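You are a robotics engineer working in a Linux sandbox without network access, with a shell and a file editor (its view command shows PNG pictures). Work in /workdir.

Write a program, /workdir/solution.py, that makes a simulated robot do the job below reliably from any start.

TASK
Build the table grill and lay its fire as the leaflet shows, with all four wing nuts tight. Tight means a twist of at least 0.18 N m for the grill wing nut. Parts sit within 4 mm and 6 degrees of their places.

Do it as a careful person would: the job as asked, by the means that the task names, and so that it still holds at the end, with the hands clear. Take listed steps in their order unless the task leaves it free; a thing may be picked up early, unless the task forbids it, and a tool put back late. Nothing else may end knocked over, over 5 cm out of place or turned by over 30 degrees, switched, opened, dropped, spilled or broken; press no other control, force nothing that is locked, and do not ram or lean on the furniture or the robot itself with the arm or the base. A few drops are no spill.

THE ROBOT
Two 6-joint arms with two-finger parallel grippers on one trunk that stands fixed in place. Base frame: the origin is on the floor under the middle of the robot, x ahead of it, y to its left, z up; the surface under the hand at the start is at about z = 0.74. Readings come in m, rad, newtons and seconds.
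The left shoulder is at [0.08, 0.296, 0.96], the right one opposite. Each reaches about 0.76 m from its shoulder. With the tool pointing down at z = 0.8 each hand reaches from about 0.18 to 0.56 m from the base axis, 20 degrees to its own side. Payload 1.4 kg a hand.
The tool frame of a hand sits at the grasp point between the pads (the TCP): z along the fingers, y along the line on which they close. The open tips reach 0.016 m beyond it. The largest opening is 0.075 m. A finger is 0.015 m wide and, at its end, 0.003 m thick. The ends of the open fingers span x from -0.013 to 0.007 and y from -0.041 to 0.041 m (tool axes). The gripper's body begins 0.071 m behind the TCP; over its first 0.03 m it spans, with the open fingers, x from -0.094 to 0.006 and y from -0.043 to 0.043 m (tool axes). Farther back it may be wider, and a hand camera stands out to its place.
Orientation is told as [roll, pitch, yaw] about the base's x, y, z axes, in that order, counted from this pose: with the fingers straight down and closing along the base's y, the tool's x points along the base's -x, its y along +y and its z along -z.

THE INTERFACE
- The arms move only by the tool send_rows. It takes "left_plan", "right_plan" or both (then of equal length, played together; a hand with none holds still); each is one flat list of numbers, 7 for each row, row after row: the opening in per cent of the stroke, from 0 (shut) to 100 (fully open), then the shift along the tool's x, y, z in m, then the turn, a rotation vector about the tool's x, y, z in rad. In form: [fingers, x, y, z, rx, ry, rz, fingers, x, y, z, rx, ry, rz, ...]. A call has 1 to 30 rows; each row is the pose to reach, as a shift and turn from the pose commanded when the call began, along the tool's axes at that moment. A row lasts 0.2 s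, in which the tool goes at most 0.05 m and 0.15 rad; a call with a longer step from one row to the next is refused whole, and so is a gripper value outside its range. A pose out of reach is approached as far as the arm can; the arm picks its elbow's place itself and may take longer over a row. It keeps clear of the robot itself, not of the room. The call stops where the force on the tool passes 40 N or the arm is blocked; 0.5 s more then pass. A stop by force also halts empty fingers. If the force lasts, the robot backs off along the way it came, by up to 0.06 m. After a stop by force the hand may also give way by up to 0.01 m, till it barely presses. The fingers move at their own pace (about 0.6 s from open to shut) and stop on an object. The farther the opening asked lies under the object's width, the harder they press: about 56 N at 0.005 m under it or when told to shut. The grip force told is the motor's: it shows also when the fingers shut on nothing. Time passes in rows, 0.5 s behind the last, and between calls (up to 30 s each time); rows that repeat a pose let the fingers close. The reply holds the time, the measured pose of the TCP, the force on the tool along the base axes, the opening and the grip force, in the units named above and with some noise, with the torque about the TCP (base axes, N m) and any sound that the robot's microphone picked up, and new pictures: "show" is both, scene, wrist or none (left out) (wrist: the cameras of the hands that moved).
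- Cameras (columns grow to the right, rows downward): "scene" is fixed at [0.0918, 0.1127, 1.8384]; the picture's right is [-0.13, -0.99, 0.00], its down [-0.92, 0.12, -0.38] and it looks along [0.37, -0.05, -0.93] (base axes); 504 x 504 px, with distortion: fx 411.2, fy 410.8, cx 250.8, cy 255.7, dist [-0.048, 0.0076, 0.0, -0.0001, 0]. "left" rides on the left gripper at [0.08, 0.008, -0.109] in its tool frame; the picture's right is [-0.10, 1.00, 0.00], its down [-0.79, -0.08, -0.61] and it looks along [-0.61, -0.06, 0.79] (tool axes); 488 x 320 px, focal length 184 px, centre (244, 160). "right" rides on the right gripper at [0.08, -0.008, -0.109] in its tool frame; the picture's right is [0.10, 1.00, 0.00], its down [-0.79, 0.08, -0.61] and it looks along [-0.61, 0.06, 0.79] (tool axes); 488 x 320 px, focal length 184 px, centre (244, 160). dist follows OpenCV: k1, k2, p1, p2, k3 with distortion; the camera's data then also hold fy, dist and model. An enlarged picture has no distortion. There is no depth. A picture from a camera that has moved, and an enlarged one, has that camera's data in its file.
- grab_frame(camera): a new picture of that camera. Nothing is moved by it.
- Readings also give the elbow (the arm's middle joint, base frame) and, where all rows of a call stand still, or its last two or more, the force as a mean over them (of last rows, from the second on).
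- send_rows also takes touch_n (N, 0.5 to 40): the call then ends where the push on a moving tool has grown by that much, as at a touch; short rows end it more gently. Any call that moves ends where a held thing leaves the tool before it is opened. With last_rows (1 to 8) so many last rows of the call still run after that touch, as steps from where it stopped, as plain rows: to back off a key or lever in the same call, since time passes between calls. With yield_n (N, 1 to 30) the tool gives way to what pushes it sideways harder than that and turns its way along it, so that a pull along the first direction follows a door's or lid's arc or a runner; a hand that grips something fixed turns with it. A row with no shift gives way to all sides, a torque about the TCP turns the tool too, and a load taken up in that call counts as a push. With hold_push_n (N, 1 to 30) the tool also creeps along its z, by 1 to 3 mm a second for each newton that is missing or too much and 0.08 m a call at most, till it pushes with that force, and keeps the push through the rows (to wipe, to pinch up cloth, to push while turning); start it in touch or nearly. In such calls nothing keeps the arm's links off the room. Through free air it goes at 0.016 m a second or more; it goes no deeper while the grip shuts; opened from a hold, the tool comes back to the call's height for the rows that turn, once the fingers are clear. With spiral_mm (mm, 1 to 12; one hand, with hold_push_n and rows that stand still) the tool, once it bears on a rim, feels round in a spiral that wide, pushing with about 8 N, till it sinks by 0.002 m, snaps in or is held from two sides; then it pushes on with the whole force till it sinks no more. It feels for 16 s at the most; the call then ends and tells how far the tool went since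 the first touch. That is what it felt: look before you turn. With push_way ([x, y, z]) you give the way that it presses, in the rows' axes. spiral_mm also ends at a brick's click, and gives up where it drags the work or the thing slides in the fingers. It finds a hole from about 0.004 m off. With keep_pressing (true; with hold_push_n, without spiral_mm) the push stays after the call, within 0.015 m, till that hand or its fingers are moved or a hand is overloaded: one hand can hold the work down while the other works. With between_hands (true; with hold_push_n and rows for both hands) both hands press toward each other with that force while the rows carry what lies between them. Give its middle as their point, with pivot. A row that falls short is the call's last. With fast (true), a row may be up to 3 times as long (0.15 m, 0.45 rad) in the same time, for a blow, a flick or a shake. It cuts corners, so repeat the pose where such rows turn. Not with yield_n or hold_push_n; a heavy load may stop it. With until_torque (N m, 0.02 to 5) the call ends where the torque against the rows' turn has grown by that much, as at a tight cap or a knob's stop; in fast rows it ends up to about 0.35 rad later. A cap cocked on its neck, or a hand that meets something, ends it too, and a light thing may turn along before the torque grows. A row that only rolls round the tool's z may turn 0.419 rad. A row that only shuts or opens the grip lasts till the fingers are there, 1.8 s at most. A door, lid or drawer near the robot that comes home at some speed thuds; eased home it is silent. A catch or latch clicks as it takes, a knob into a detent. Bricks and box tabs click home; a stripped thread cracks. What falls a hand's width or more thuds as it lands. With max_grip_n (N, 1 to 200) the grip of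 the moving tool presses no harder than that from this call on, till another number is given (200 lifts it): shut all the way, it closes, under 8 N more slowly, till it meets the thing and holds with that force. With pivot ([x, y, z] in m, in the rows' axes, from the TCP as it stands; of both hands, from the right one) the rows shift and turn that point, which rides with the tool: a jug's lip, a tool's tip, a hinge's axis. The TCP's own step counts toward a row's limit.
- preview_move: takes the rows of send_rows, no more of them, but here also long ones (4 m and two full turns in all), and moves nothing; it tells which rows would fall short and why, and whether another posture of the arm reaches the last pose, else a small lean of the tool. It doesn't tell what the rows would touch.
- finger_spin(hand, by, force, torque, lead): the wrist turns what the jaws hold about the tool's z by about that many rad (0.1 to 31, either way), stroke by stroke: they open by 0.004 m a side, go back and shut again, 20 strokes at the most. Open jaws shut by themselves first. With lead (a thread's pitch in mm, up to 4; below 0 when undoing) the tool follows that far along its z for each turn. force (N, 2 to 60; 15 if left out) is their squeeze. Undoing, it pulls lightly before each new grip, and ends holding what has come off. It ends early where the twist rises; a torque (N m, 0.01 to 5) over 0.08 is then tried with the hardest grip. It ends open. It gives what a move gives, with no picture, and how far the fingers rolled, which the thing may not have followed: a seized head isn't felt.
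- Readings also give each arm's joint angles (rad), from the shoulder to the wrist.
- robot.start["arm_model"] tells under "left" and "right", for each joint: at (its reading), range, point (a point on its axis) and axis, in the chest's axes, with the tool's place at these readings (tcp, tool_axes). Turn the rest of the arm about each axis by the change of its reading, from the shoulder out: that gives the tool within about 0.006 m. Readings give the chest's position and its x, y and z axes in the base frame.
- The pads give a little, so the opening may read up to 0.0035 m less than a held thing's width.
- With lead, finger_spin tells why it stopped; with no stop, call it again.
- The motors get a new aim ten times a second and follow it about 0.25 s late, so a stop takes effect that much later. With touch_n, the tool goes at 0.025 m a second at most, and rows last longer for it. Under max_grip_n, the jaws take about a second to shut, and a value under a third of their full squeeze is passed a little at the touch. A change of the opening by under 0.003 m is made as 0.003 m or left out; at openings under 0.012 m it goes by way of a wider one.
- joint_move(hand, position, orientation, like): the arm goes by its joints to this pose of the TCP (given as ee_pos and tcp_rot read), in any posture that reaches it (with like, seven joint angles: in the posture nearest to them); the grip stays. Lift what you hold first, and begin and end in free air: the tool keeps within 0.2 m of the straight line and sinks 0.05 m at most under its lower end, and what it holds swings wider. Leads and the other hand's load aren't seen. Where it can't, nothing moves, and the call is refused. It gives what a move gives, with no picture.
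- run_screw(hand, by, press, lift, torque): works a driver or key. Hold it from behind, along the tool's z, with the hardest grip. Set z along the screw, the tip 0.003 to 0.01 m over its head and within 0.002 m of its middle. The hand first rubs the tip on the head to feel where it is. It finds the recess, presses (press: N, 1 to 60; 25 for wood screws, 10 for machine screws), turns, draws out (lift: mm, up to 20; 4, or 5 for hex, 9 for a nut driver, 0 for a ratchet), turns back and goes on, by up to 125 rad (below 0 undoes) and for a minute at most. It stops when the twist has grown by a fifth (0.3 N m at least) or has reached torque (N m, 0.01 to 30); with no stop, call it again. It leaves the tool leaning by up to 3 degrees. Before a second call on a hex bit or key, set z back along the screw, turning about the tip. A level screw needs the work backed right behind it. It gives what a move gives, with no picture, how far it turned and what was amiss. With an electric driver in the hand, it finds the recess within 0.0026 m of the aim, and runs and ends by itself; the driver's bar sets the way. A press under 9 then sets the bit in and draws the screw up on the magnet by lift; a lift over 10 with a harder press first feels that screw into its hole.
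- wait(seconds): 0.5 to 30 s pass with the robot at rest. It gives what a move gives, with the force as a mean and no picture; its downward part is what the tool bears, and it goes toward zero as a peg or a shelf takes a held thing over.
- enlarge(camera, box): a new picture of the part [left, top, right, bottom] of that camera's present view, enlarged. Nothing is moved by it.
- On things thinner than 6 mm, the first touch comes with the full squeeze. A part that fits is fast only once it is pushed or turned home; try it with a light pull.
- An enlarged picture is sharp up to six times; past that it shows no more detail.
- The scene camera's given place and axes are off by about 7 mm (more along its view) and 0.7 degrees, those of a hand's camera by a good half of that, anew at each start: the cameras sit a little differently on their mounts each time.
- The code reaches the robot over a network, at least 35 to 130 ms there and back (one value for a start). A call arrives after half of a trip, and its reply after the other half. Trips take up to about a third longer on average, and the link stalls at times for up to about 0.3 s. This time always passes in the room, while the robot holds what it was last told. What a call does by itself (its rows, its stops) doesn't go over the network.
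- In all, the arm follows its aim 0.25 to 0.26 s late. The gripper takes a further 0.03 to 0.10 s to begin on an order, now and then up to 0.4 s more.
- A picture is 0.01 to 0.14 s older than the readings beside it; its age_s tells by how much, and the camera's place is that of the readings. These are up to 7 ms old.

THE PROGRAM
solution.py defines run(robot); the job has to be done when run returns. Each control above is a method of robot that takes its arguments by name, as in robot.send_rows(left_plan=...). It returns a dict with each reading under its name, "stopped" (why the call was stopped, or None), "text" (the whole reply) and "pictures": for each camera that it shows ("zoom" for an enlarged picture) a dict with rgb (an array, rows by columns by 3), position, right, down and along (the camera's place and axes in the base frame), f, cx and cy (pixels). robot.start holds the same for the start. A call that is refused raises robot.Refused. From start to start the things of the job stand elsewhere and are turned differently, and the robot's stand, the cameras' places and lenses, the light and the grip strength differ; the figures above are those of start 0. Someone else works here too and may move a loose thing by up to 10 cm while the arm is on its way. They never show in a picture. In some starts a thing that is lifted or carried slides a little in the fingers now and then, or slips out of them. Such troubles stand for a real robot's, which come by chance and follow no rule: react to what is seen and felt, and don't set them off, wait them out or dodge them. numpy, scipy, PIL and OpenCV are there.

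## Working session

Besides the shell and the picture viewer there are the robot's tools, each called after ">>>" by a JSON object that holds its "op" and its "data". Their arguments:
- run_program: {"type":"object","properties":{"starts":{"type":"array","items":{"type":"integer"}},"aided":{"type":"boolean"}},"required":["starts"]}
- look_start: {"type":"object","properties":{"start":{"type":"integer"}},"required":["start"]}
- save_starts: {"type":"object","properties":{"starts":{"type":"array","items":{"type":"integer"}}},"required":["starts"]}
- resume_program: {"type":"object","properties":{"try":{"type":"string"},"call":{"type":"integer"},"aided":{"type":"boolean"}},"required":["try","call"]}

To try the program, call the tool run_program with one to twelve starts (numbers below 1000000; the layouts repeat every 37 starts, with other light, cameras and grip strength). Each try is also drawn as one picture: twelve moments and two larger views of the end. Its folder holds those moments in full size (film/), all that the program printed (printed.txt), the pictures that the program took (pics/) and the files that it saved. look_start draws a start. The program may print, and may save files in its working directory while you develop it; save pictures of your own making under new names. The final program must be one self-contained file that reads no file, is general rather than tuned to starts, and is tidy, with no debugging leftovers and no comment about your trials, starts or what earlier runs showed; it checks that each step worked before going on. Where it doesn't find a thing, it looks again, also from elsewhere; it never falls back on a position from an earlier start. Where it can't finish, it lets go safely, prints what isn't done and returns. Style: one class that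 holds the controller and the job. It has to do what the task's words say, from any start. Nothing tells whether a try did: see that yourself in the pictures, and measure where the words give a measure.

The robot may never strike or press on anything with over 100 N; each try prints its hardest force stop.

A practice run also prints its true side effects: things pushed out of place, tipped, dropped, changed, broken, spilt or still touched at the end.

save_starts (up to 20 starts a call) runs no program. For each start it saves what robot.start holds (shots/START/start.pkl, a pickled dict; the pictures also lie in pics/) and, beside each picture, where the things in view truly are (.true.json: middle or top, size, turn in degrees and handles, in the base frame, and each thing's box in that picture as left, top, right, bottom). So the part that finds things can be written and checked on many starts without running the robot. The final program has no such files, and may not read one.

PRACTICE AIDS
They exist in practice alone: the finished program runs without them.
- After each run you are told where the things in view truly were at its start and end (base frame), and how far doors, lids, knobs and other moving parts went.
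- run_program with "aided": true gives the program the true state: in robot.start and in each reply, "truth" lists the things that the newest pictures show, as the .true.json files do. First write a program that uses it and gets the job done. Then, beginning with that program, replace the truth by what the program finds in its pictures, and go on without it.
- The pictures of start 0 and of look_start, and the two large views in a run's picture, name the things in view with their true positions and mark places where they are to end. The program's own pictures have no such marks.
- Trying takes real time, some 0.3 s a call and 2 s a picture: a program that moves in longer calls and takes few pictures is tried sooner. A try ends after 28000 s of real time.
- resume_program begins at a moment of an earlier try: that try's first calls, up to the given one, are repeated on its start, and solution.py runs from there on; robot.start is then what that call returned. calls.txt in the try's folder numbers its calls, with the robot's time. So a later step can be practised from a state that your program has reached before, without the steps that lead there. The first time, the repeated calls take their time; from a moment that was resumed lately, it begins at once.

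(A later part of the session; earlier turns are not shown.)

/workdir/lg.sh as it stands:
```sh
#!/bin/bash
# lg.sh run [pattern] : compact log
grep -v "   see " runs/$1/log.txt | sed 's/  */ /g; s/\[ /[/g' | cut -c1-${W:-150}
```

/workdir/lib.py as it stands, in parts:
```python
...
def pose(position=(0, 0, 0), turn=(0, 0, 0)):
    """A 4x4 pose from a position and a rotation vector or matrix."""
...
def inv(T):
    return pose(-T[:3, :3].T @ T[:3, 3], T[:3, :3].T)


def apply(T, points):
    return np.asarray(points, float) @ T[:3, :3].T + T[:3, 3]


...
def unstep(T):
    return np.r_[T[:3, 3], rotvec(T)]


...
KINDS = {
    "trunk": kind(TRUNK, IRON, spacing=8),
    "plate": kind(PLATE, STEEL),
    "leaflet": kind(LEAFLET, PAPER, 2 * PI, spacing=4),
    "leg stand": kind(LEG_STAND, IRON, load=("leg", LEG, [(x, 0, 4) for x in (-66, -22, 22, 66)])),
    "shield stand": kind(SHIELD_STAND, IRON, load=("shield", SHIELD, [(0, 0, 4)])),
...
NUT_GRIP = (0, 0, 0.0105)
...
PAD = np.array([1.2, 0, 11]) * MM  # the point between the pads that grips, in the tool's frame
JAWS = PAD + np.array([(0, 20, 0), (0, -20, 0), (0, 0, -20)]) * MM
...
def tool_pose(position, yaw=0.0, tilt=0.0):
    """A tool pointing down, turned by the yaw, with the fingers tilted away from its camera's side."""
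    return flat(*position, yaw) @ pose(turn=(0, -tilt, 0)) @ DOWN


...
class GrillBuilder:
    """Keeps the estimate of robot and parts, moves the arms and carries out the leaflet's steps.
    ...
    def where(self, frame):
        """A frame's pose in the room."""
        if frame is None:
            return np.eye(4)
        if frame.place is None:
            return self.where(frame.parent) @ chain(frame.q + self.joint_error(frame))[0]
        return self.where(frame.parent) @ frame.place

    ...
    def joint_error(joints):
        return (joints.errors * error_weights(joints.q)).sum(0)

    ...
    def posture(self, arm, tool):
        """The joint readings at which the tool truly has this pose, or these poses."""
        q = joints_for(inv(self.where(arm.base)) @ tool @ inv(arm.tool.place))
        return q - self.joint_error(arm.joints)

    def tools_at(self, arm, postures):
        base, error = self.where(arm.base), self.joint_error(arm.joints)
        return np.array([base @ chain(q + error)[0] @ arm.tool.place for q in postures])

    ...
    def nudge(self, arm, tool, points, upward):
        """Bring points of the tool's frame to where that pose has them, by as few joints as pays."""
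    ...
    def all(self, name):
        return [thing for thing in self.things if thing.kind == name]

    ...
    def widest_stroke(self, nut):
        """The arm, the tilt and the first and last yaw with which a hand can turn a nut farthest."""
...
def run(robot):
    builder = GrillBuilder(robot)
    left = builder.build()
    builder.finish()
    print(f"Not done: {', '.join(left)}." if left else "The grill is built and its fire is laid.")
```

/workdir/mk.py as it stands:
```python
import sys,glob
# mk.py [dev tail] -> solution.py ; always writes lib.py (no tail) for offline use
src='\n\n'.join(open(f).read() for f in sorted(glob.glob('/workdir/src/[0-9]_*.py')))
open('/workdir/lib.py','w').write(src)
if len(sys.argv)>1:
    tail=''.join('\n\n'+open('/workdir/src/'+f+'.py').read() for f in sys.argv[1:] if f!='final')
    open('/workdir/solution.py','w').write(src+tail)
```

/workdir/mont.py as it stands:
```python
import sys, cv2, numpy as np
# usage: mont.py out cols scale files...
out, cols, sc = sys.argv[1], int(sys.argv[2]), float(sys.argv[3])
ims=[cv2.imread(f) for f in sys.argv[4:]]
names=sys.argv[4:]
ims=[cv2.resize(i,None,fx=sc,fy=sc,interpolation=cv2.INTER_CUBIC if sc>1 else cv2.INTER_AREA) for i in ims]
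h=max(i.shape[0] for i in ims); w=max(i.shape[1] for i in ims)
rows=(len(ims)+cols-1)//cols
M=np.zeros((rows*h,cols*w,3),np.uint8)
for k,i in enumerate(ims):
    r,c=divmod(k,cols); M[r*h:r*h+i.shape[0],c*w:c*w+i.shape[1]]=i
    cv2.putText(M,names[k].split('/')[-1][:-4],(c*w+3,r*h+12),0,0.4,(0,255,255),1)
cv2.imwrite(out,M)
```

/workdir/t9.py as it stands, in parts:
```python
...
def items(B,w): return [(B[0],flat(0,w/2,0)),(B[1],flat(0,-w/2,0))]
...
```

```bash
cd /workdir; cat src/3_vision.py
```

```text
# ---------------------------------------------------------------- fitting a model to a picture

PITCH = 0.5  # pixels between the samples across an edge
SEEN = 0.5  # the score from which a fit is believed


def view_of(tiles):
    """One view from enlarged pictures of a camera that stood still, with its lens and its told pose."""
    f = max(tile["f"] for tile in tiles)
    boxes = np.array([(np.array([(0, 0), t["rgb"].shape[1::-1]]) - (t["cx"], t["cy"])) * f / t["f"] for t in tiles])
    corner = boxes[:, 0].min(0)
    size = (boxes[:, 1].max(0) - corner).round().astype(int)
    rgb = np.full((size[1], size[0], 3), np.nan, np.float32)
    for tile, box in zip(tiles, boxes):
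        scale = f / tile["f"]
        move = np.c_[np.eye(2) * scale, box[0] - corner + (scale - 1) / 2]
        part = cv2.warpAffine(np.float32(tile["rgb"]), move, size.tolist(), borderValue=(np.nan,) * 3)
        both = np.isfinite(rgb + part)[..., 0]
        gain = np.median((rgb[both] + 2) / (part[both] + 2), 0) if both.any() else 1  # each has its own exposure
        rgb = np.where(np.isnan(part), rgb, part * np.float32(gain))
    return Bag(rgb=cv2.GaussianBlur(np.nan_to_num(rgb), (0, 0), 0.7), f=f, size=size, centre=-corner - 0.5,
               told=told_pose(tiles[0]), faint=0.035)


def told_pose(picture):
    axes = Rotation.from_matrix(np.c_[picture["right"], picture["down"], picture["along"]])
    return pose(picture["position"], axes.as_matrix())


def halved(view):
    rgb = cv2.pyrDown(view.rgb)
    return Bag(rgb=rgb, f=view.f / 2, size=np.array(rgb.shape[1::-1]), centre=view.centre / 2, faint=view.faint)


def project(view, points):
    """Pixels of points given in the camera's frame."""
    return view.centre + view.f * points[..., :2] / np.maximum(points[..., 2:], 1e-4)


def unscreened(points, screens):
    """Which points (camera frame) none of the screens, each (body, pose, margin), hides."""
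    free = np.ones(len(points), bool)
    for body, place, margin in screens:
        back = inv(place)
        free[free] = ~hidden(body, back[:3, 3], apply(back, points[free]), margin)
    return free


def visible_edges(view, body, T, screens=(), gap=4.0):
    """Edge points of a body at T (camera frame) that show, about gap pixels apart."""
    towards = inv(T)[:3, 3] - body.points
    front = [(towards * n).sum(1) > 0 for n in (body.first, body.second)]
    points = apply(T, body.points)
    pixels = project(view, points)
    run = project(view, points + body.tangent @ T[:3, :3].T * body.span[:, None]) - pixels
    keep = np.where(body.soft, front[0] != front[1], front[0] | front[1]) & (points[:, 2] > 0.02)
    index = np.flatnonzero(keep & ((pixels > 3) & (pixels < view.size - 4)).all(1))
    index = index[np.diff(np.cumsum(norm(run[index])) // gap, prepend=-1) > 0]
    return index[unscreened(points[index], [(body, T, -0.00015), *screens])]


def edge_profiles(view, points, tangent, T, reach):
    """Edge strength across each edge point, and the pixels it moves for a step of T."""
    seen = apply(T, points)
    pixels = project(view, seen)
    along = project(view, seen + 1e-4 * tangent @ T[:3, :3].T) - pixels
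    along /= norm(along)[:, None] + 1e-12
    across = along[:, ::-1] * (-1, 1)
    half = int(reach / PITCH) + 1
    offsets = np.arange(-half, half + 1) * PITCH
    colour = 0
    for shift in (-1.5, 0, 1.5):
        at = ((pixels + shift * along)[:, None] + offsets[:, None] * across[:, None]).astype(np.float32)
        colour = colour + cv2.remap(view.rgb, at, None, cv2.INTER_CUBIC, borderMode=cv2.BORDER_REPLICATE) / 3
    slope = (colour[:, 2:] - colour[:, :-2]) / (2 * PITCH)
    colour = cv2.blur(colour, (9, 1))[:, 1:-1] + 10
    level = norm(colour)
    shade = (slope * colour).sum(2) / level
    tint = np.maximum((slope ** 2).sum(2) - shade ** 2, 0)
    strength = np.sqrt(shade ** 2 + 9 * tint) / (cv2.dilate(level, np.ones((1, 13))) + 20)
    push = np.c_[across, -(across * seen[:, :2]).sum(1) / seen[:, 2]] * view.f / seen[:, 2:] @ T[:3, :3]
    return strength / view.faint, np.c_[push, np.cross(points, push)]


def peaks_of(strength):
    """Offsets (pixels) and merits (0 to 1) of the edges along each profile."""
    before, here, after = strength[:, :-2], strength[:, 1:-1], strength[:, 2:]
    bend = np.minimum(before + after - 2 * here, -1e-9)
    offset = np.arange(here.shape[1]) - here.shape[1] // 2 + np.clip((before - after) / (2 * bend), -1, 1)
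    return offset * PITCH, np.where((here >= before) & (here > after), here ** 2 / (here ** 2 + 1), 0)


def refine(peaks, slope, guess, widths):
    """Refine a step, in units of which 1 is likely, so that the edge points lie on edges."""
    offset, merit = peaks
    rows = np.arange(len(slope))
    for width in widths:
        fit = merit * np.exp(-0.5 * ((offset - (slope @ guess)[:, None]) / width) ** 2)
        best = fit.argmax(1)
        weight = fit[rows, best] * 0.15
        information = slope.T @ (slope * weight[:, None]) + np.eye(len(guess))
        guess = np.linalg.solve(information, slope.T @ (weight * offset[rows, best]))
    return guess, fit[rows, best], information


def coarse_step(view, points, tangent, T, spread):
    """Search the three ways in which the likely steps move the picture most."""
    pick = np.linspace(0, len(points) - 1, min(len(points), 260)).astype(int)
    points, tangent = points[pick], tangent[pick]
    slope = edge_profiles(view, points, tangent, T, 1)[1] @ spread
    _, sizes, ways = np.linalg.svd(slope / np.sqrt(len(slope)), full_matrices=False)
    for _ in range(4):
        if np.prod(np.maximum(sizes[:3], 1)) > 300:
            view, sizes = halved(view), sizes / 2
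    strength, slope = edge_profiles(view, points, tangent, T, min(4.5 * norm(sizes) + 4, 120))
    peaks, slope = peaks_of(strength), slope @ spread
    merit = cv2.GaussianBlur(cv2.dilate(peaks[1].astype(np.float32), np.ones((1, 5))), (0, 0), 2, sigmaY=1e-3)
    axes = [np.linspace(-3, 3, 2 * int(2.5 * s) + 1) if s > 0.4 else [0.0] for s in np.minimum(sizes[:3], 20)]
    grid = np.stack(np.meshgrid(*axes, indexing="ij"), -1).reshape(-1, 3)
    grid = (grid[norm(grid) <= 3.3] @ ways[:3]).astype(np.float32)
    scores = np.zeros(len(grid), np.float32)
    for row, move in zip(merit, (slope / PITCH).astype(np.float32)):
        scores += row.take((grid @ move + len(row) / 2).astype(np.int32), mode="clip")
    scores = scores / len(merit) - 0.004 * norm(grid) ** 2
    found = []
    for _ in range(min(8, len(grid))):
        guess = grid[scores.argmax()]
        scores[norm((grid - guess) @ ways.T * sizes) < 2.5] = -1
        guess, fit, _ = refine(peaks, slope, guess, (3, 2.5, 2, 2, 1.5, 1.5, 1.2, 1.2))
        found.append((fit.mean() - 0.004 * guess @ guess, guess))
    return max(found, key=lambda pair: pair[0])[1]


def align(view, items, start, spread, screens=(), gap=4.0):
    """Move a frame (given in the camera's) till the edges of the items in it match the picture.

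    Items are (body, pose in the frame); spread (6 x 6) maps unit normal numbers to likely steps of the frame.
    """
    T, moved = start, np.zeros(6)
    for widths in (None, (2.5, 2, 1.5, 1.5, 1.2, 1.2), (1.2, 1, 0.8, 0.8, 0.8)):
        points, tangent = [], []
        for i, (body, place) in enumerate(items):
            others = [(b, T @ p, -0.00015) for j, (b, p) in enumerate(items) if j != i]
            index = visible_edges(view, body, T @ place, [*others, *screens], gap)
            points.append(apply(place, body.points[index]))
            tangent.append(body.tangent[index] @ place[:3, :3].T)
        points, tangent = np.vstack(points), np.vstack(tangent)
        if len(points) < 12:
            return Bag(T=start, score=0.0, points=points[:0], fits=points[:0, 0], moved=moved * 0)
        if widths is None:
            moved = coarse_step(view, points, tangent, T, spread)
        else:
            strength, slope = edge_profiles(view, points, tangent, T, 7)
            (offset, merit), slope = peaks_of(strength), slope @ spread
            moved, fits, information = refine((offset + (slope @ moved)[:, None], merit), slope, moved, widths)
        T = start @ step(spread @ moved)
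    return Bag(T=T, score=float(fits.mean()), points=points, fits=fits, moved=moved, information=information)


# ---------------------------------------------------------------- finding things on the table

WORK_AREA = np.array([(0.13, -0.62), (0.84, 0.74)])
SWEEP = np.array([(0.6, -0.1), (0.6, -0.36), (0.42, -0.36), (0.25, -0.36), (0.25, -0.1), (0.42, -0.1),
                  (0.42, 0.18), (0.25, 0.18), (0.25, 0.46), (0.42, 0.46), (0.6, 0.46), (0.6, 0.18)])
LOOKALIKES = {"bowl": [flat(0, 0, 0, PI)], "leg stand": [flat(x, 0, 0) for x in (0.044, -0.044)],
              "leaflet": [flat(0, y, 0) for y in (0.045, -0.045, 0.09, -0.09)]}


def tint_of(rgb):
    level = np.log(np.maximum(rgb, 0) + 4)
    return np.stack([level[..., 0] - level[..., 1], level[..., 1] - level[..., 2], level[..., 1]], -1)


def layer(view, eye, picture, z, area, cell):
    """The picture as it falls on a level plane, with rows along x and columns along y."""
    lens = np.array([[view.f, 0, view.centre[0]], [0, view.f, view.centre[1]], [0, 0, 1]])
    plane = np.array([[0, cell, area[0, 0]], [cell, 0, area[0, 1]], [0, 0, z], [0, 0, 1]])
    size = ((area[1] - area[0]) / cell).astype(int)[::-1]
    return cv2.warpPerspective(picture, lens @ inv(eye)[:3] @ plane, size.tolist(),
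                               flags=cv2.INTER_LINEAR | cv2.WARP_INVERSE_MAP, borderValue=(np.nan,) * 3)


def table_tint(view, eye, mask):
    """The usual tint of the wood that a view shows beside the masked pixels."""
    rgb = np.where(mask[..., None], np.nan, view.rgb)
    tints = tint_of(layer(view, eye, rgb, TABLE, np.array([(0.22, -0.5), (0.7, 0.6)]), 0.004))
    tints = tints[(tints[..., :2].min(2) > 0.05) & (tints[..., 0] < 0.6)]
    return np.median(tints, 0) if len(tints) else np.zeros(3)


def likeness(tints, colour):
    """How well tints, less that of the table, agree with a colour (0 to 1)."""
    return np.nan_to_num(np.exp(-0.5 * (((tints - colour[0]) / colour[1]) ** 2).sum(-1))).astype(np.float32)


def edge_field(tints):
    """Edges as complex numbers: the angle is twice that of the edge, the size up to 1."""
    tints = tints * np.float32((2, 2, 1))
    slope = cv2.Sobel(tints, -1, 0, 1, scale=0.125) + 1j * cv2.Sobel(tints, -1, 1, 0, scale=0.125)
    slope = np.nan_to_num(slope)
    square, power = -(slope ** 2).sum(2), (abs(slope) ** 2).sum(2)
    real, imaginary, power = [cv2.GaussianBlur(m, (0, 0), 0.6) for m in (square.real, square.imag, power)]
    return ((real + 1j * imaginary) / (power + 0.06 ** 2)).astype(np.complex64)


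def outline(view, points):
    return cv2.convexHull(project(view, points).clip(-1e4, 1e4).astype(np.int32))


def covered(view, screens):
    """The pixels that the screens cover, or that are blank."""
    mask = np.uint8(view.rgb.max(2) < 1)
    for body, place, _ in screens:
        for corners in body.solids:
            seen = apply(place, corners)
            front, back = seen[seen[:, 2] > 0.02], seen[seen[:, 2] <= 0.02, None]
            cuts = front + (back - front) * (front[:, 2:] - 0.02) / (front - back)[..., 2:]
            if len(front):
                cv2.fillConvexPoly(mask, outline(view, np.r_[front, cuts.reshape(-1, 3)]), 1)
    return cv2.dilate(mask, np.ones((5, 5))) > 0


def likely_spots(view, eye, name, rest, area, mask, wood, count):
    """Poses at which a kind of thing, lying in its rest pose on the table, agrees best with the view."""
    body = KINDS[name].looks
    radius = norm(apply(rest, body.box)[:, :2]).max()
    cell = max(0.002, radius / 45)
    above = Bag(f=1000.0, centre=np.zeros(2) + 500, size=np.zeros(2) + 1000)
    index = visible_edges(above, body, pose((0, 0, 1), (PI, 0, 0)) @ rest, gap=2)
    index = index[abs(body.tangent[index] @ rest[2, :3]) < 0.3]
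    index = np.random.default_rng(0).permutation(index)[:70]
    edges, tangent = apply(rest, body.points[index]), body.tangent[index] @ rest[:3, :3].T
    inner = apply(rest, body.inner[:24])
    bounds = area + np.array([[-1], [1]]) * (radius + 2 * cell)
    pixels = cell * view.f / norm(eye[:3, 3] - (*area.mean(0), TABLE))
    tints = tint_of(cv2.GaussianBlur(view.rgb, (0, 0), 0.35 * pixels)) - wood
    tints[mask] = np.nan
    levels = [(points[:, 2] / (2 * cell)).round().astype(int) for points in (edges, inner)]
    fields = {k: edge_field(layer(view, eye, tints, TABLE + 2 * cell * k, bounds, cell)) for k in set(levels[0])}
    alike = likeness(tints, KINDS[name].colour)
    colours = {k: np.nan_to_num(layer(view, eye, alike, TABLE + 2 * cell * k, bounds, cell)) for k in set(levels[1])}
    rows, columns = ((area[1] - area[0]) / cell).astype(int)

    def window(picture, point):
        i, j = ((point[:2] + area[0] - bounds[0]) / cell).round().astype(int)
        return picture[i:i + rows, j:j + columns]

    period = KINDS[name].period if rest[2, 2] > 0.99 else 2 * PI
    yaws = np.linspace(-period / 2, period / 2, int(period * radius / (1.8 * cell)) + 1, endpoint=False)
    best, best_yaw = np.full((rows, columns), -1, np.float32), np.zeros((rows, columns), np.float32)
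    for yaw in yaws[abs(yaws) < 0.6] if name == "leaflet" else yaws:
        turn = flat(0, 0, 0, yaw)
        phases = np.exp(-2j * (np.arctan2(tangent[:, 1], tangent[:, 0]) + yaw)).astype(np.complex64)
        edge = sum(window(fields[k], p) * phase for k, p, phase in zip(levels[0], apply(turn, edges), phases)).real
        colour = sum(window(colours[k], p) for k, p in zip(levels[1], apply(turn, inner)))
        score = edge / len(edges) * (0.25 + colour / len(inner))
        best_yaw[score > best] = yaw
        best = np.maximum(best, score)
    spots, near = [], int(max(0.008, radius / 6) / cell)
    for _ in range(count):
        i, j = np.unravel_index(best.argmax(), best.shape)
        if best[i, j] > 0.08:
            spots.append(flat(*(area[0] + cell * np.array((i, j))), TABLE, best_yaw[i, j]) @ rest)
        best[max(i - near, 0):i + near + 1, max(j - near, 0):j + near + 1] = -1
    return spots


def contrast(view, name, T, mask, wood):
    """How much more the colour of a kind shows on its outline at T (camera frame) than round it."""
    this = KINDS[name]
    corners = outline(view, apply(T, np.vstack(this.looks.solids)))[:, 0].astype(float)
    rim = np.vstack([corners + (np.roll(corners, 1, 0) - corners) * share for share in (0.25, 0.5, 0.75)])
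    outward = rim - corners.mean(0)
    rim += outward / (norm(outward)[:, None] + 1e-9) * (2 + 0.005 * view.f / T[2, 3])
    shares = []
    for pixels in (project(view, apply(T, this.looks.inner)), rim):
        u, v = pixels[((pixels >= 0) & (pixels < view.size - 1)).all(1)].round().astype(int).T
        alike = likeness(tint_of(view.rgb[v, u]) - wood, this.colour)[~mask[v, u]]
        shares.append(alike.sum() / max(len(alike), 0.7 * len(pixels)))
    return shares[0] - 0.7 * shares[1]


def exposure(view, name, T, screens):
    """Whether the view shows enough of a kind of thing at T (camera frame) to know it by (0 to 1)."""
    points = apply(T, KINDS[name].looks.inner)
    pixels = project(view, points)
    share = np.mean(((pixels > 0) & (pixels < view.size)).all(1) & unscreened(points, screens))
    return min(share / (0.45 if name == "leaflet" else 0.7), 1)


def recognise(view, eye, name, screens, area=WORK_AREA, rest=np.eye(4), count=6):
    """Merits and poses of the places where the view may show a kind of thing; screens are the known things."""
    mask, found = covered(view, screens), []
    wood = table_tint(view, eye, mask)
    spots = likely_spots(view, eye, name, rest, area, mask, wood, count)
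    if name in LOOKALIKES and rest[2, 2] > 0.99:
        spots = [spot @ other for spot in spots[:3] for other in (np.eye(4), *LOOKALIKES[name])]
    for spot in spots:
        spread = spread_of((4, 10 if name == "leaflet" else 4, 1.5), (5, 5, 50 if name == "plate" else 100))
        spread = carry(inv(rest)) @ np.diag(spread)
        fit = align(view, [(KINDS[name].looks, np.eye(4))], inv(eye) @ spot, spread, screens)
        found.append((fit.score * (0.5 + contrast(view, name, fit.T, mask, wood)), eye @ fit.T))
    return sorted(found, key=lambda pair: -pair[0])
```

```bash
cd /workdir; W=170 ./lg.sh 039_start0 | grep -n -E "PLAN nut|stroke|TROUBLE|CHECKPOINT" | sed -n 8,75p | cut -c1-170
```

```text
56:312 265s == CHECKPOINT piece leg real 513 cpu 35
58:324 278s TROUBLE leg RuntimeError('the left arm cannot reach its aim') ['shift_on', 'mount', 'take', 'take', 'move']
60:332 293s == CHECKPOINT recovered real 557 cpu 37
69:399 328s == CHECKPOINT piece leg real 637 cpu 38
77:445 365s == CHECKPOINT piece leg real 714 cpu 41
78:445 365s == CHECKPOINT DONE leg real 714 cpu 41
89:572 433s == CHECKPOINT piece bowl real 894 cpu 46
90:572 433s == CHECKPOINT DONE bowl real 894 cpu 46
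97:623 471s == CHECKPOINT piece handle real 971 cpu 49
104:662 503s == CHECKPOINT piece handle real 1027 cpu 51
105:662 503s == CHECKPOINT DONE handle real 1027 cpu 51
106:662 503s PLAN nut 28 right cost 2.3 seat [100. 55.] pad [0. 0. 8.] tilt -8 yaws 153 -90 24 36 lean 0.00 from [340.1 44.3]
113:730 581s == CHECKPOINT piece nut real 1178 cpu 80
114:735 593s stroke r tilt 0.4 1.59>-0.70 at -0.69 sum 0.0 w 15 T 0.12 h 6.2 [-0.2 -1.3 1.3] False
115:743 602s stroke r tilt 0.4 0.88>-0.70 at -0.69 sum 2.3 w 33 T 0.10 h 5.9 [1. 0.4 1. ] False
116:751 612s stroke r tilt 0.4 0.88>-0.70 at -0.69 sum 3.8 w 15 T 0.15 h 5.8 [1.6 -0.1 1.6] False
117:757 619s stroke r tilt 0.4 0.88>-0.70 at -0.69 sum 5.4 w 33 T 0.13 h 5.6 [1.3 -0.2 0.3] False
118:765 629s stroke r tilt 0.4 0.88>-0.70 at -0.69 sum 7.0 w 15 T 0.12 h 5.6 [1.4 0.4 -0.2] False
119:773 638s stroke r tilt 0.4 0.92>-0.70 at -0.69 sum 8.6 w 33 T 0.05 h 5.4 [1.2 -0.4 1. ] False
120:781 648s stroke r tilt 0.4 0.88>-0.70 at -0.69 sum 10.2 w 15 T 0.13 h 5.1 [0.5 -1. -0.3] False
121:788 656s stroke r tilt 0.4 0.88>-0.70 at -0.69 sum 11.7 w 33 T 0.09 h 4.9 [-0. -1.8 -0.2] False
122:796 665s stroke r tilt 0.4 0.88>-0.70 at -0.69 sum 13.3 w 15 T 0.08 h 4.6 [0.9 -1.3 -0.7] False
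123:804 675s stroke r tilt 0.4 0.93>-0.70 at -0.69 sum 14.9 w 33 T 0.11 h 4.3 [0.6 -0.7 0. ] False
124:812 684s stroke r tilt 0.4 0.88>-0.70 at -0.69 sum 16.5 w 15 T 0.11 h 4.0 [0.5 -0.8 0.6] False
125:818 692s stroke r tilt 0.4 0.89>-0.70 at -0.68 sum 18.1 w 33 T 0.08 h 3.8 [0.5 0.2 0.6] False
126:824 701s stroke r tilt 0.4 0.89>-0.70 at -0.69 sum 19.6 w 15 T 0.10 h 3.9 [-0.8 -1. -3.9] False
127:830 708s stroke r tilt 0.4 0.93>-0.70 at -0.69 sum 21.2 w 33 T 0.13 h 3.6 [-0.9 -0. -0.4] False
128:837 717s stroke r tilt 0.4 0.89>-0.70 at -0.69 sum 22.8 w 15 T 0.08 h 3.2 [-0.7 -1.2 -0.7] False
129:843 726s stroke r tilt 0.4 0.94>-0.70 at -0.69 sum 24.4 w 33 T 0.11 h 2.9 [-0.7 -0.3 -2.6] False
130:849 733s stroke r tilt 0.4 0.89>-0.70 at -0.69 sum 26.0 w 15 T 0.08 h 2.5 [-1.9 -0.5 -4.1] False
131:855 741s stroke r tilt 0.4 0.92>-0.70 at -0.68 sum 27.6 w 33 T 0.10 h 2.3 [0.3 -0.3 -0.9] False
132:862 750s stroke r tilt 0.4 0.92>-0.70 at -0.69 sum 29.2 w 15 T 0.02 h 2.3 [-0.3 -0.9 -0.6] False
133:868 759s stroke r tilt 0.4 0.93>-0.70 at -0.68 sum 30.8 w 33 T 0.10 h 1.9 [0.6 0.6 -1.3] False
134:876 768s stroke r tilt 0.4 0.88>-0.70 at -0.68 sum 32.4 w 15 T 0.09 h 1.5 [0.8 -0.6 -0.7] False
135:883 777s stroke r tilt 0.4 0.93>-0.70 at -0.69 sum 34.0 w 33 T 0.11 h 1.4 [1. -1.3 1. ] False
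136:891 790s stroke r tilt 0.4 0.88>-0.70 at -0.69 sum 35.6 w 15 T 0.13 h 1.0 [0.7 -0.3 0.5] False
137:903 808s stroke r tilt 0.4 0.90>-0.70 at -0.47 sum 37.2 w 33 T 0.47 h 0.8 [0.6 -0. -0.3] True
138:906 810s == CHECKPOINT piece nut real 1695 cpu 85
139:906 810s PLAN nut 30 left cost 0.8 seat [100. -55.] pad [0. 0. 12.] tilt 0 yaws 8 -150 54 54 lean 0.00 from [381.8 457.3]
146:990 868s == CHECKPOINT piece nut real 1822 cpu 93
147:999 890s stroke r tilt 0.0 2.10>-1.05 at -1.04 sum 0.0 w 15 T 0.11 h 6.2 [-0.9 0.2 -1.8] False
148:1006 901s stroke r tilt 0.0 2.10>-1.05 at -1.05 sum 3.1 w 15 T 0.07 h 6.1 [-0.3 0.6 1. ] False
149:1014 911s stroke r tilt 0.0 2.10>-1.06 at -1.05 sum 6.3 w 15 T 0.10 h 5.5 [0.1 -0.1 -0.4] False
150:1022 922s stroke r tilt 0.0 2.09>-1.06 at -1.05 sum 9.4 w 15 T 0.12 h 4.7 [0.3 1.4 1.3] False
151:1028 931s stroke r tilt 0.0 2.08>-1.07 at -1.06 sum 12.6 w 15 T 0.12 h 4.2 [0.2 -2. -2.1] False
152:1035 941s stroke r tilt 0.0 2.08>-1.06 at -1.06 sum 15.7 w 15 T 0.11 h 4.2 [-0.3 2.1 -0.4] False
153:1043 952s stroke r tilt 0.0 2.12>-1.04 at -1.03 sum 18.9 w 15 T 0.08 h 3.3 [0.1 -0.2 -0.6] False
154:1051 962s stroke r tilt 0.0 2.10>-1.04 at -1.04 sum 22.0 w 15 T 0.11 h 2.7 [-1.1 1.1 -1. ] False
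155:1058 971s stroke r tilt 0.0 2.11>-1.03 at -1.03 sum 25.2 w 15 T 0.01 h 2.5 [-0.5 -1.8 -2.7] False
156:1065 980s stroke r tilt 0.0 2.11>-1.03 at -1.03 sum 28.3 w 15 T 0.12 h 2.1 [0. -0.3 -1.1] False
157:1072 989s stroke r tilt 0.0 2.12>-1.02 at -1.02 sum 31.4 w 15 T 0.07 h 1.4 [0.9 -0.6 -0.3] False
158:1080 1008s stroke r tilt 0.0 2.13>-1.02 at -1.01 sum 34.6 w 15 T 0.16 h 0.9 [0.4 -0.1 0.3] False
159:1089 1018s stroke r tilt 0.0 2.14>-1.01 at 1.37 sum 37.7 w 15 T 0.40 h 0.3 [0.1 0.1 -1.3] True
160:1092 1021s == CHECKPOINT piece nut real 2177 cpu 96
161:1092 1021s PLAN nut 29 left cost 0.8 seat [-100. 55.] pad [0. 0. 12.] tilt 0 yaws 87 60 54 54 lean 0.00 from [392.7 413.3]
169:1156 1072s == CHECKPOINT piece nut real 2303 cpu 101
170:1163 1082s stroke l tilt 0.1 1.05>-2.06 at -2.06 sum 0.0 w 33 T 0.04 h 5.8 [-5.3 -1.2 -5.7] False
173:1171 1097s TROUBLE nut RuntimeError('a wing nut was lost from sight') ['tighten', 'find_wings', 'find_wings']
174:1173 1100s == CHECKPOINT recovered real 2355 cpu 103
177:1181 1115s TROUBLE nut RuntimeError('a wing nut was lost from sight') ['tighten', 'find_wings', 'find_wings']
178:1183 1118s == CHECKPOINT recovered real 2376 cpu 104
182:1191 1133s TROUBLE nut RuntimeError('the nut does not sit in its place') ['tighten', 'find_wings', 'find_wings', 'inspect']
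184:1205 1144s == CHECKPOINT recovered real 2416 cpu 106
185:1205 1144s PLAN nut 31 left cost 0.8 seat [-100. 55.] pad [0. 0. 12.] tilt -0 yaws 50 60 54 54 lean 0.00 from [455.7 561. ]
209:1627 1338s TROUBLE nut RuntimeError('the nut does not go in') ['shift_on', 'mount', 'set_in', 'set_in', 'enter']
210:1628 1340s TROUBLE in recover RuntimeError('there is no room to set the nut down') ['put_aside']
211:1629 1343s TROUBLE in recover RuntimeError('there is no room to set the nut down') ['put_aside']
212:1630 1346s TROUBLE in recover RuntimeError('there is no room to set the nut down') ['put_aside']
```

```bash
cd /workdir; awk '$1>=1150 && $1<=1172' runs/039_start0/log.txt | sed 's/  */ /g; s/\[ /[/g' | cut -c1-150; awk '$1>=1156 && $1<=1166' runs/039_start0/calls.log | cut -c1-200
```

```text
1151 1068s see nut 29 0.82 91 [-0. 0.1 0.1 0.1 0.1 -0.6] m0.3
1151 1068s see plate 10 0.65 973 [-0.1 1.1 0.7 3.6 -1.8 1.6] m1.7
1151 1068s see leg 21 0.00 0 [0. 0. 0. 0. 0. 0.] m0.0
1151 1068s lower [0. 0. 4.] -> [0.6 0.2 5.8 3.6 -6.5 5.1] F3 
1156 1072s see plate 10 0.69 1098 [1.4 -1.6 1.1 -1.6 -3.7 -1.8] m1.6
1156 1072s see nut 29 0.86 93 [-0.2 -0.1 -0.3 2. 1. -2.4] m0.3
1156 1072s sitting [('nut', 0.86, True)]
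1156 1072s RESULT [-0.2 0.5 5.8 1.7 0.8 2.7] 
1156 1072s == CHECKPOINT piece nut real 2303 cpu 101
1158 1073s see plate 10 0.69 445 [0.8 0.1 -0.6 2.2 0.6 -4.3] m1.3
1158 1073s see nut 29 0.81 118 [0.1 -0.2 0.1 1.6 -0.2 1.1] m0.3
1158 1073s see wings [-0.4 0.1 5.8] yaw -29
1160 1075s see nudge [-8.7 -0.9 -3.4] -> [-7.7 -1.1 -7.2] [-4.5 -3.6 20.2 -26.9 12.9 2.4]
1161 1076s see nudge [-7.7 -1.1 -7.2] -> [-9. 0.7 -6.5] [-2.8 -2.9 1.2 6.5 15.8 -1. ]
1163 1082s stroke l tilt 0.1 1.05>-2.06 at -2.06 sum 0.0 w 33 T 0.04 h 5.8 [-5.3 -1.2 -5.7] False
1166 1086s see plate 10 0.57 451 [-2.6 0.2 -1.6 -4.4 2.4 9.4] m1.6
1166 1086s see nut 29 0.35 118 [0.9 0.7 -0.7 -1.7 1.4 -0.3] m1.5
1166 1086s see nut 29 0.46 112 [-1.2 -1.4 1.5 0.9 -0.3 33. ] m1.4
1169 1093s see plate 10 0.68 963 [2.3 -2.3 1.5 -0.9 -2.6 -2.6] m1.7
1169 1093s see nut 29 0.44 56 [-0.1 -0.7 0.1 1.9 -0.4 16.9] m0.9
1169 1093s sitting [('nut', 0.44, False)]
1171 1097s see plate 10 0.67 1598 [-0.3 -2.3 -2.2 -4.5 0.7 1.8] m1.8
1171 1097s see nut 29 0.49 68 [0.2 -0.3 -0. 0.6 0.7 -3.3] m0.4
1171 1097s sitting [('nut', 0.49, False)]
1171 1097s TROUBLE nut RuntimeError('a wing nut was lost from sight') ['tighten', 'find_wings', 'find_wings']
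1157 1073.4 send_rows {'left_plan': 3} None [0.9, 0.0, -0.9] [-0.08, 0.15, -0.02] 0.0477 0.1 ["left joints allow a turn about the tool's z of: [3.491, -0.698]"]
1159 1074.7 send_rows {'left_plan': 3} None [2.3, -1.1, 0.8] [-0.05, 0.09, 0.05] 0.0477 0.0 ["left joints allow a turn about the tool's z of: [3.491, -0.698]"]
1160 1075.4 send_rows {'left_plan': 1} None [10.8, -3.6, 0.2] [-0.04, 0.12, -0.02] 0.0477 0.1 ["left joints allow a turn about the tool's z of: [3.491, -0.698]"]
1161 1076.2 send_rows {'left_plan': 1} None [0.3, -0.2, -3.7] [-0.05, -0.05, -0.02] 0.0477 0.0 ["left joints allow a turn about the tool's z of: [3.491, -0.698]"]
1162 1077.6 send_rows {'left_plan': 1, 'max_grip_n': 200} None [2.9, -0.8, -0.1] [-0.03, 0.08, -0.02] 0.0329 56.3 ["left joints allow a turn about the tool's z of: [3.491, -0.698]"]
1163 1082.0 send_rows {'left_plan': 11, 'fast': np.True_, 'until_torque': 0.22} None [11.5, -4.5, 2.6] [0.0, 0.11, 0.04] 0.0329 55.6 ["left joints allow a turn about the tool's z of: [0.175, -3.84]"]
1164 1082.8 send_rows {'left_plan': 1} None [5.9, -1.6, -0.2] [0.03, -0.04, -0.05] 0.0479 0.0 ["left joints allow a turn about the tool's z of: [0.175, -3.84]"]
1165 1085.5 send_rows {'left_plan': 11, 'fast': True} None [-2.3, 0.1, -0.7] [-0.03, -0.11, -0.06] 0.0479 0.0 ["left joints allow a turn about the tool's z of: [3.491, -0.698]"]
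```

```bash
cd /workdir; python3 mk.py dev_base dev_show dev_x8 >/dev/null; cp solution.py /tmp/devsol.py; sed -n 1157,1163p runs/039_start0/calls.txt | cut -c1-400; cat > ld.py <<'E'
import sys,pickle; sys.path.insert(0,'/workdir')
import importlib, numpy as np, subprocess
subprocess.run(['python3','/workdir/mk.py'],capture_output=True)
import lib
from lib import *
np.set_printoptions(precision=1,suppress=True,linewidth=200)
def load(run,n):
    st,n,start=pickle.load(open(f'/workdir/runs/{run}/ck/{n}.pkl','rb'))
    g=GrillBuilder.__new__(GrillBuilder); g.__dict__.update(st); g.robot=Bag(start=start)
    for f in g.frames:
        if hasattr(f,'kind'): f.body=KINDS[f.kind].body
    return g
E
cat > t30.py <<'E'
from ld import *
g=load('039_start0',1156); arm=g.arms[0]; nut=[n for n in g.all('nut') if n.seat is not None and not n.tight][0]
print('bias',arm.bias*1000,'fr',arm.friction*1000,'aim-q',(arm.aim-arm.joints.q)*1000,'q',np.degrees(arm.joints.q))
print(g.widest_stroke(nut)[1:])
grip=tool_pose(apply(g.where(nut),NUT_GRIP),1.05,0.11)@pose(-PAD)
q=g.posture(arm,grip); print('goal',np.degrees(q),'err',g.joint_error(arm.joints)*1000)
print('check',unstep(inv(g.tools_at(arm,[q])[0])@grip)*1000)
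arm.joints.q=g.posture(arm,pose((-.0087,-.0009,-.0034))@grip)
print('dq',(q-arm.joints.q)*1000)
g.drive=lambda a,p:print('nudge',(p[0]-a.joints.q)*1000)
g.nudge(arm,grip,JAWS,1.0)
E
python3 t30.py
```

```text
1157 1073.4 s send_rows
1158 1073.4 s enlarge
1159 1074.7 s send_rows
1160 1075.4 s send_rows
1161 1076.2 s send_rows
1162 1077.6 s send_rows
1163 1082.0 s send_rows
bias [ -2.7 -11.3 -12.7  11.1   0.1  14.3] fr [ 5.2  8.5  8.2  9.7 10.2  8.1] aim-q [  1.2   4.3 -73.4  46.8   7.    7. ] q [-13.6  48.3 -32.9 -18.5  -0.   72.8]
(np.float64(0.11), np.float64(1.4390753586573484), np.float64(-2.060924641342652))
goal [-16.3  50.  -29.1 -25.8   8.   73.7] err [ 21.   27.1  15.   37.  -44.7   4.1]
check [-0. -0.  0.  0.  0. -0.]
dq [  6.7  36.8 -79.7  42.3  -0.   -6.8]
nudge [  0.    0.  -16.  -15.1  20.3   0. ]
```

```bash
cd /workdir; python3 mont.py v/b.jpg 2 0.8 runs/039_start0/o/1158.jpg runs/039_start0/o/1166.jpg runs/039_start0/o/1156.jpg runs/039_start0/o/1169.jpg; ls v/b.jpg
```

```text
v/b.jpg
```

```bash
cd /workdir; awk '$1>=1130 && $1<=1157' runs/039_start0/calls.log | cut -c1-220; python3 - <<'E'
import pickle,numpy as np
s=pickle.load(open('/workdir/shots/0/start.pkl','rb'))
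for j in s['arm_model']['left'].items(): print(j)
print(s.keys())
E
grep -h -o "\[[\"'].*" runs/0[23]*/calls.log | sed 's/[-0-9.]\+/N/g' | sort | uniq -c | sort -rn | head -20 | cut -c1-300
```

```text
1130 1055.4 send_rows {'left_plan': 1} None [8.0, -1.7, -1.1] [-0.04, 0.03, -0.03] 0.0328 56.5 ["left joints allow a turn about the tool's z of: [3.491, -0.698]"]
1131 1056.3 send_rows {'left_plan': 1} None [-4.1, 0.7, -0.8] [0.06, -0.07, 0.0] 0.0328 55.8 ["left joints allow a turn about the tool's z of: [3.491, -0.698]"]
1132 1058.0 send_rows {'left_plan': 6} None [-8.4, 1.5, 0.8] [0.06, -0.06, 0.05] 0.0328 55.9 ["left joints allow a turn about the tool's z of: [3.316, -0.698]"]
1135 1059.5 send_rows {'left_plan': 3} None [-6.9, 1.4, -0.8] [0.03, -0.07, 0.03] 0.0328 56.1 ["left joints allow a turn about the tool's z of: [3.316, -0.698]"]
1138 1060.7 send_rows {'left_plan': 1} None [8.5, -1.9, 2.9] [-0.01, 0.08, -0.07] 0.0328 56.2 ["left joints allow a turn about the tool's z of: [3.491, -0.698]"]
1139 1061.4 send_rows {'left_plan': 1} None [8.7, -1.9, 0.8] [-0.1, 0.06, -0.04] 0.0328 56.1 ["left joints allow a turn about the tool's z of: [3.491, -0.698]"]
1140 1062.2 send_rows {'left_plan': 1} None [1.5, 0.7, 0.2] [-0.13, 0.03, -0.05] 0.0328 56.1 ["left joints allow a turn about the tool's z of: [3.491, -0.698]"]
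1143 1063.4 send_rows {'left_plan': 1} None [13.1, -3.3, 0.6] [-0.08, 0.14, 0.01] 0.0328 56.1 ["left joints allow a turn about the tool's z of: [3.491, -0.698]"]
1144 1064.1 send_rows {'left_plan': 1} None [-0.5, 1.5, -1.3] [-0.05, -0.01, -0.02] 0.0328 56.1 ["left joints allow a turn about the tool's z of: [3.491, -0.698]"]
1145 1064.9 send_rows {'left_plan': 1} None [-7.9, 1.4, -2.9] [-0.11, -0.07, 0.0] 0.0328 55.8 ["left joints allow a turn about the tool's z of: [3.491, -0.698]"]
1146 1066.5 send_rows {'left_plan': 5} None [-8.7, 2.0, -0.8] [0.07, -0.07, 0.1] 0.0328 56.2 ["left joints allow a turn about the tool's z of: [3.316, -0.698]"]
1149 1068.0 send_rows {'left_plan': 3} None [12.1, -2.5, 2.9] [0.12, 0.13, 0.01] 0.0328 55.7 ["left joints allow a turn about the tool's z of: [3.491, -0.698]"]
1152 1069.3 send_rows {'left_plan': 1} None [10.3, -1.8, 2.6] [0.16, 0.12, 0.02] 0.0328 55.8 ["left joints allow a turn about the tool's z of: [3.491, -0.698]"]
1153 1070.2 send_rows {'left_plan': 1} None [4.9, -0.8, 0.5] [0.04, 0.03, 0.0] 0.0536 0.0 ["left joints allow a turn about the tool's z of: [3.491, -0.698]"]
1154 1071.8 send_rows {'left_plan': 5} None [-2.0, -0.2, -2.1] [0.05, -0.09, 0.02] 0.0536 0.0 ["left joints allow a turn about the tool's z of: [3.491, -0.698]"]
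1157 1073.4 send_rows {'left_plan': 3} None [0.9, 0.0, -0.9] [-0.08, 0.15, -0.02] 0.0477 0.1 ["left joints allow a turn about the tool's z of: [3.491, -0.698]"]
('at', [0.18239, 0.09826, 0.0, 1.60727, 1.41284, 1.57202, 0.18099])
('range', [[-2.58309, 3.01942], [-1.53589, 2.05949], [0.0, 0.0], [0.03491, 3.05433], [-1.53589, 1.53589], [0.03491, 3.10669], [-2.05949, 2.05949]])
('point', [[0.06, 0.3, -0.0409], [0.0797, 0.2963, 0.0], [0.0797, 0.2963, 0.0], [0.1051, 0.2917, 0.2627], [0.3518, 0.2462, 0.2893], [0.3923, 0.2387, 0.2162], [0.3543, 0.2458, 0.18]])
('axis', [[0.0, 0.0, -1.0], [0.1813, 0.9834, 0.0], [0.0, 0.0, 0.0], [0.1813, 0.9834, 0.0], [0.1813, 0.9834, 0.0], [0.9832, -0.1813, 0.0233], [-0.0232, 0.003, 0.9997]])
('slides', [False, False, False, False, False, False, False])
('tcp', [0.3134, 0.2455, 0.048])
('tool_axes', [[-0.9997, 0.0013, -0.0232], [0.0014, 1.0, -0.0029], [0.0232, -0.003, -0.9997]])
dict_keys(['stopped', 'text', 'time', 'left_ee_pos', 'left_tcp_rot', 'left_contact_force', 'left_ft_torque', 'left_grip_width', 'left_grip_force', 'left_joint angles', 'left_elbow', 'right_ee_pos', 'right_tcp_rot', 'right_contact_force', 'right_ft_torque', 'right_grip_width', 'right_grip_force', 'right_joint angles', 'right_elbow', 'chest position', 'chest axes', 'pictures', 'arm_model'])
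   2787 ["left joints allow a turn about the tool's z of: [N, N]"]
   1769 ["right joints allow a turn about the tool's z of: [N, N]"]
      7 ["left joints allow a turn about the tool's z of: [N, N]", 'stopped in row N (left hand): the torque grew by the amount asked; the commanded pose is now the measured one']
      6 ["right joints allow a turn about the tool's z of: [N, N]", 'stops so far: N, the hardest at N N', 'stopped in row N (right hand): the force on the tool passed its limit at N N (the readings are from after the stop); the commanded pose is now the measured one']
      6 ["right joints allow a turn about the tool's z of: [N, N]", 'stopped in row N (right hand): the torque grew by the amount asked; the commanded pose is now the measured one']
      5 ['stops so far: N, the hardest at N N']
      5 ["right joints allow a turn about the tool's z of: [N, N]", 'stops so far: N, the hardest at N N']
      1 ["right hand out of reach, approached as far as the arm can: row N (row N: the arm would meet the robot's body; short by N m and N rad)", "right joints allow a turn about the tool's z of: [N, N]"]
      1 ["right hand out of reach, approached as far as the arm can: row N (row N: the arm can't take that pose from this posture; short by N m and N rad)", "right joints allow a turn about the tool's z of: [N, N]"]
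      1 ["left joints allow a turn about the tool's z of: [N, N]", 'stopped in row N (left hand): the held thing left the tool; the commanded pose is now the measured one']
      1 ["left hand out of reach, approached as far as the arm can: row N (row N: the arm would meet the robot's body; short by N m and N rad)", "left joints allow a turn about the tool's z of: [N, N]"]
```

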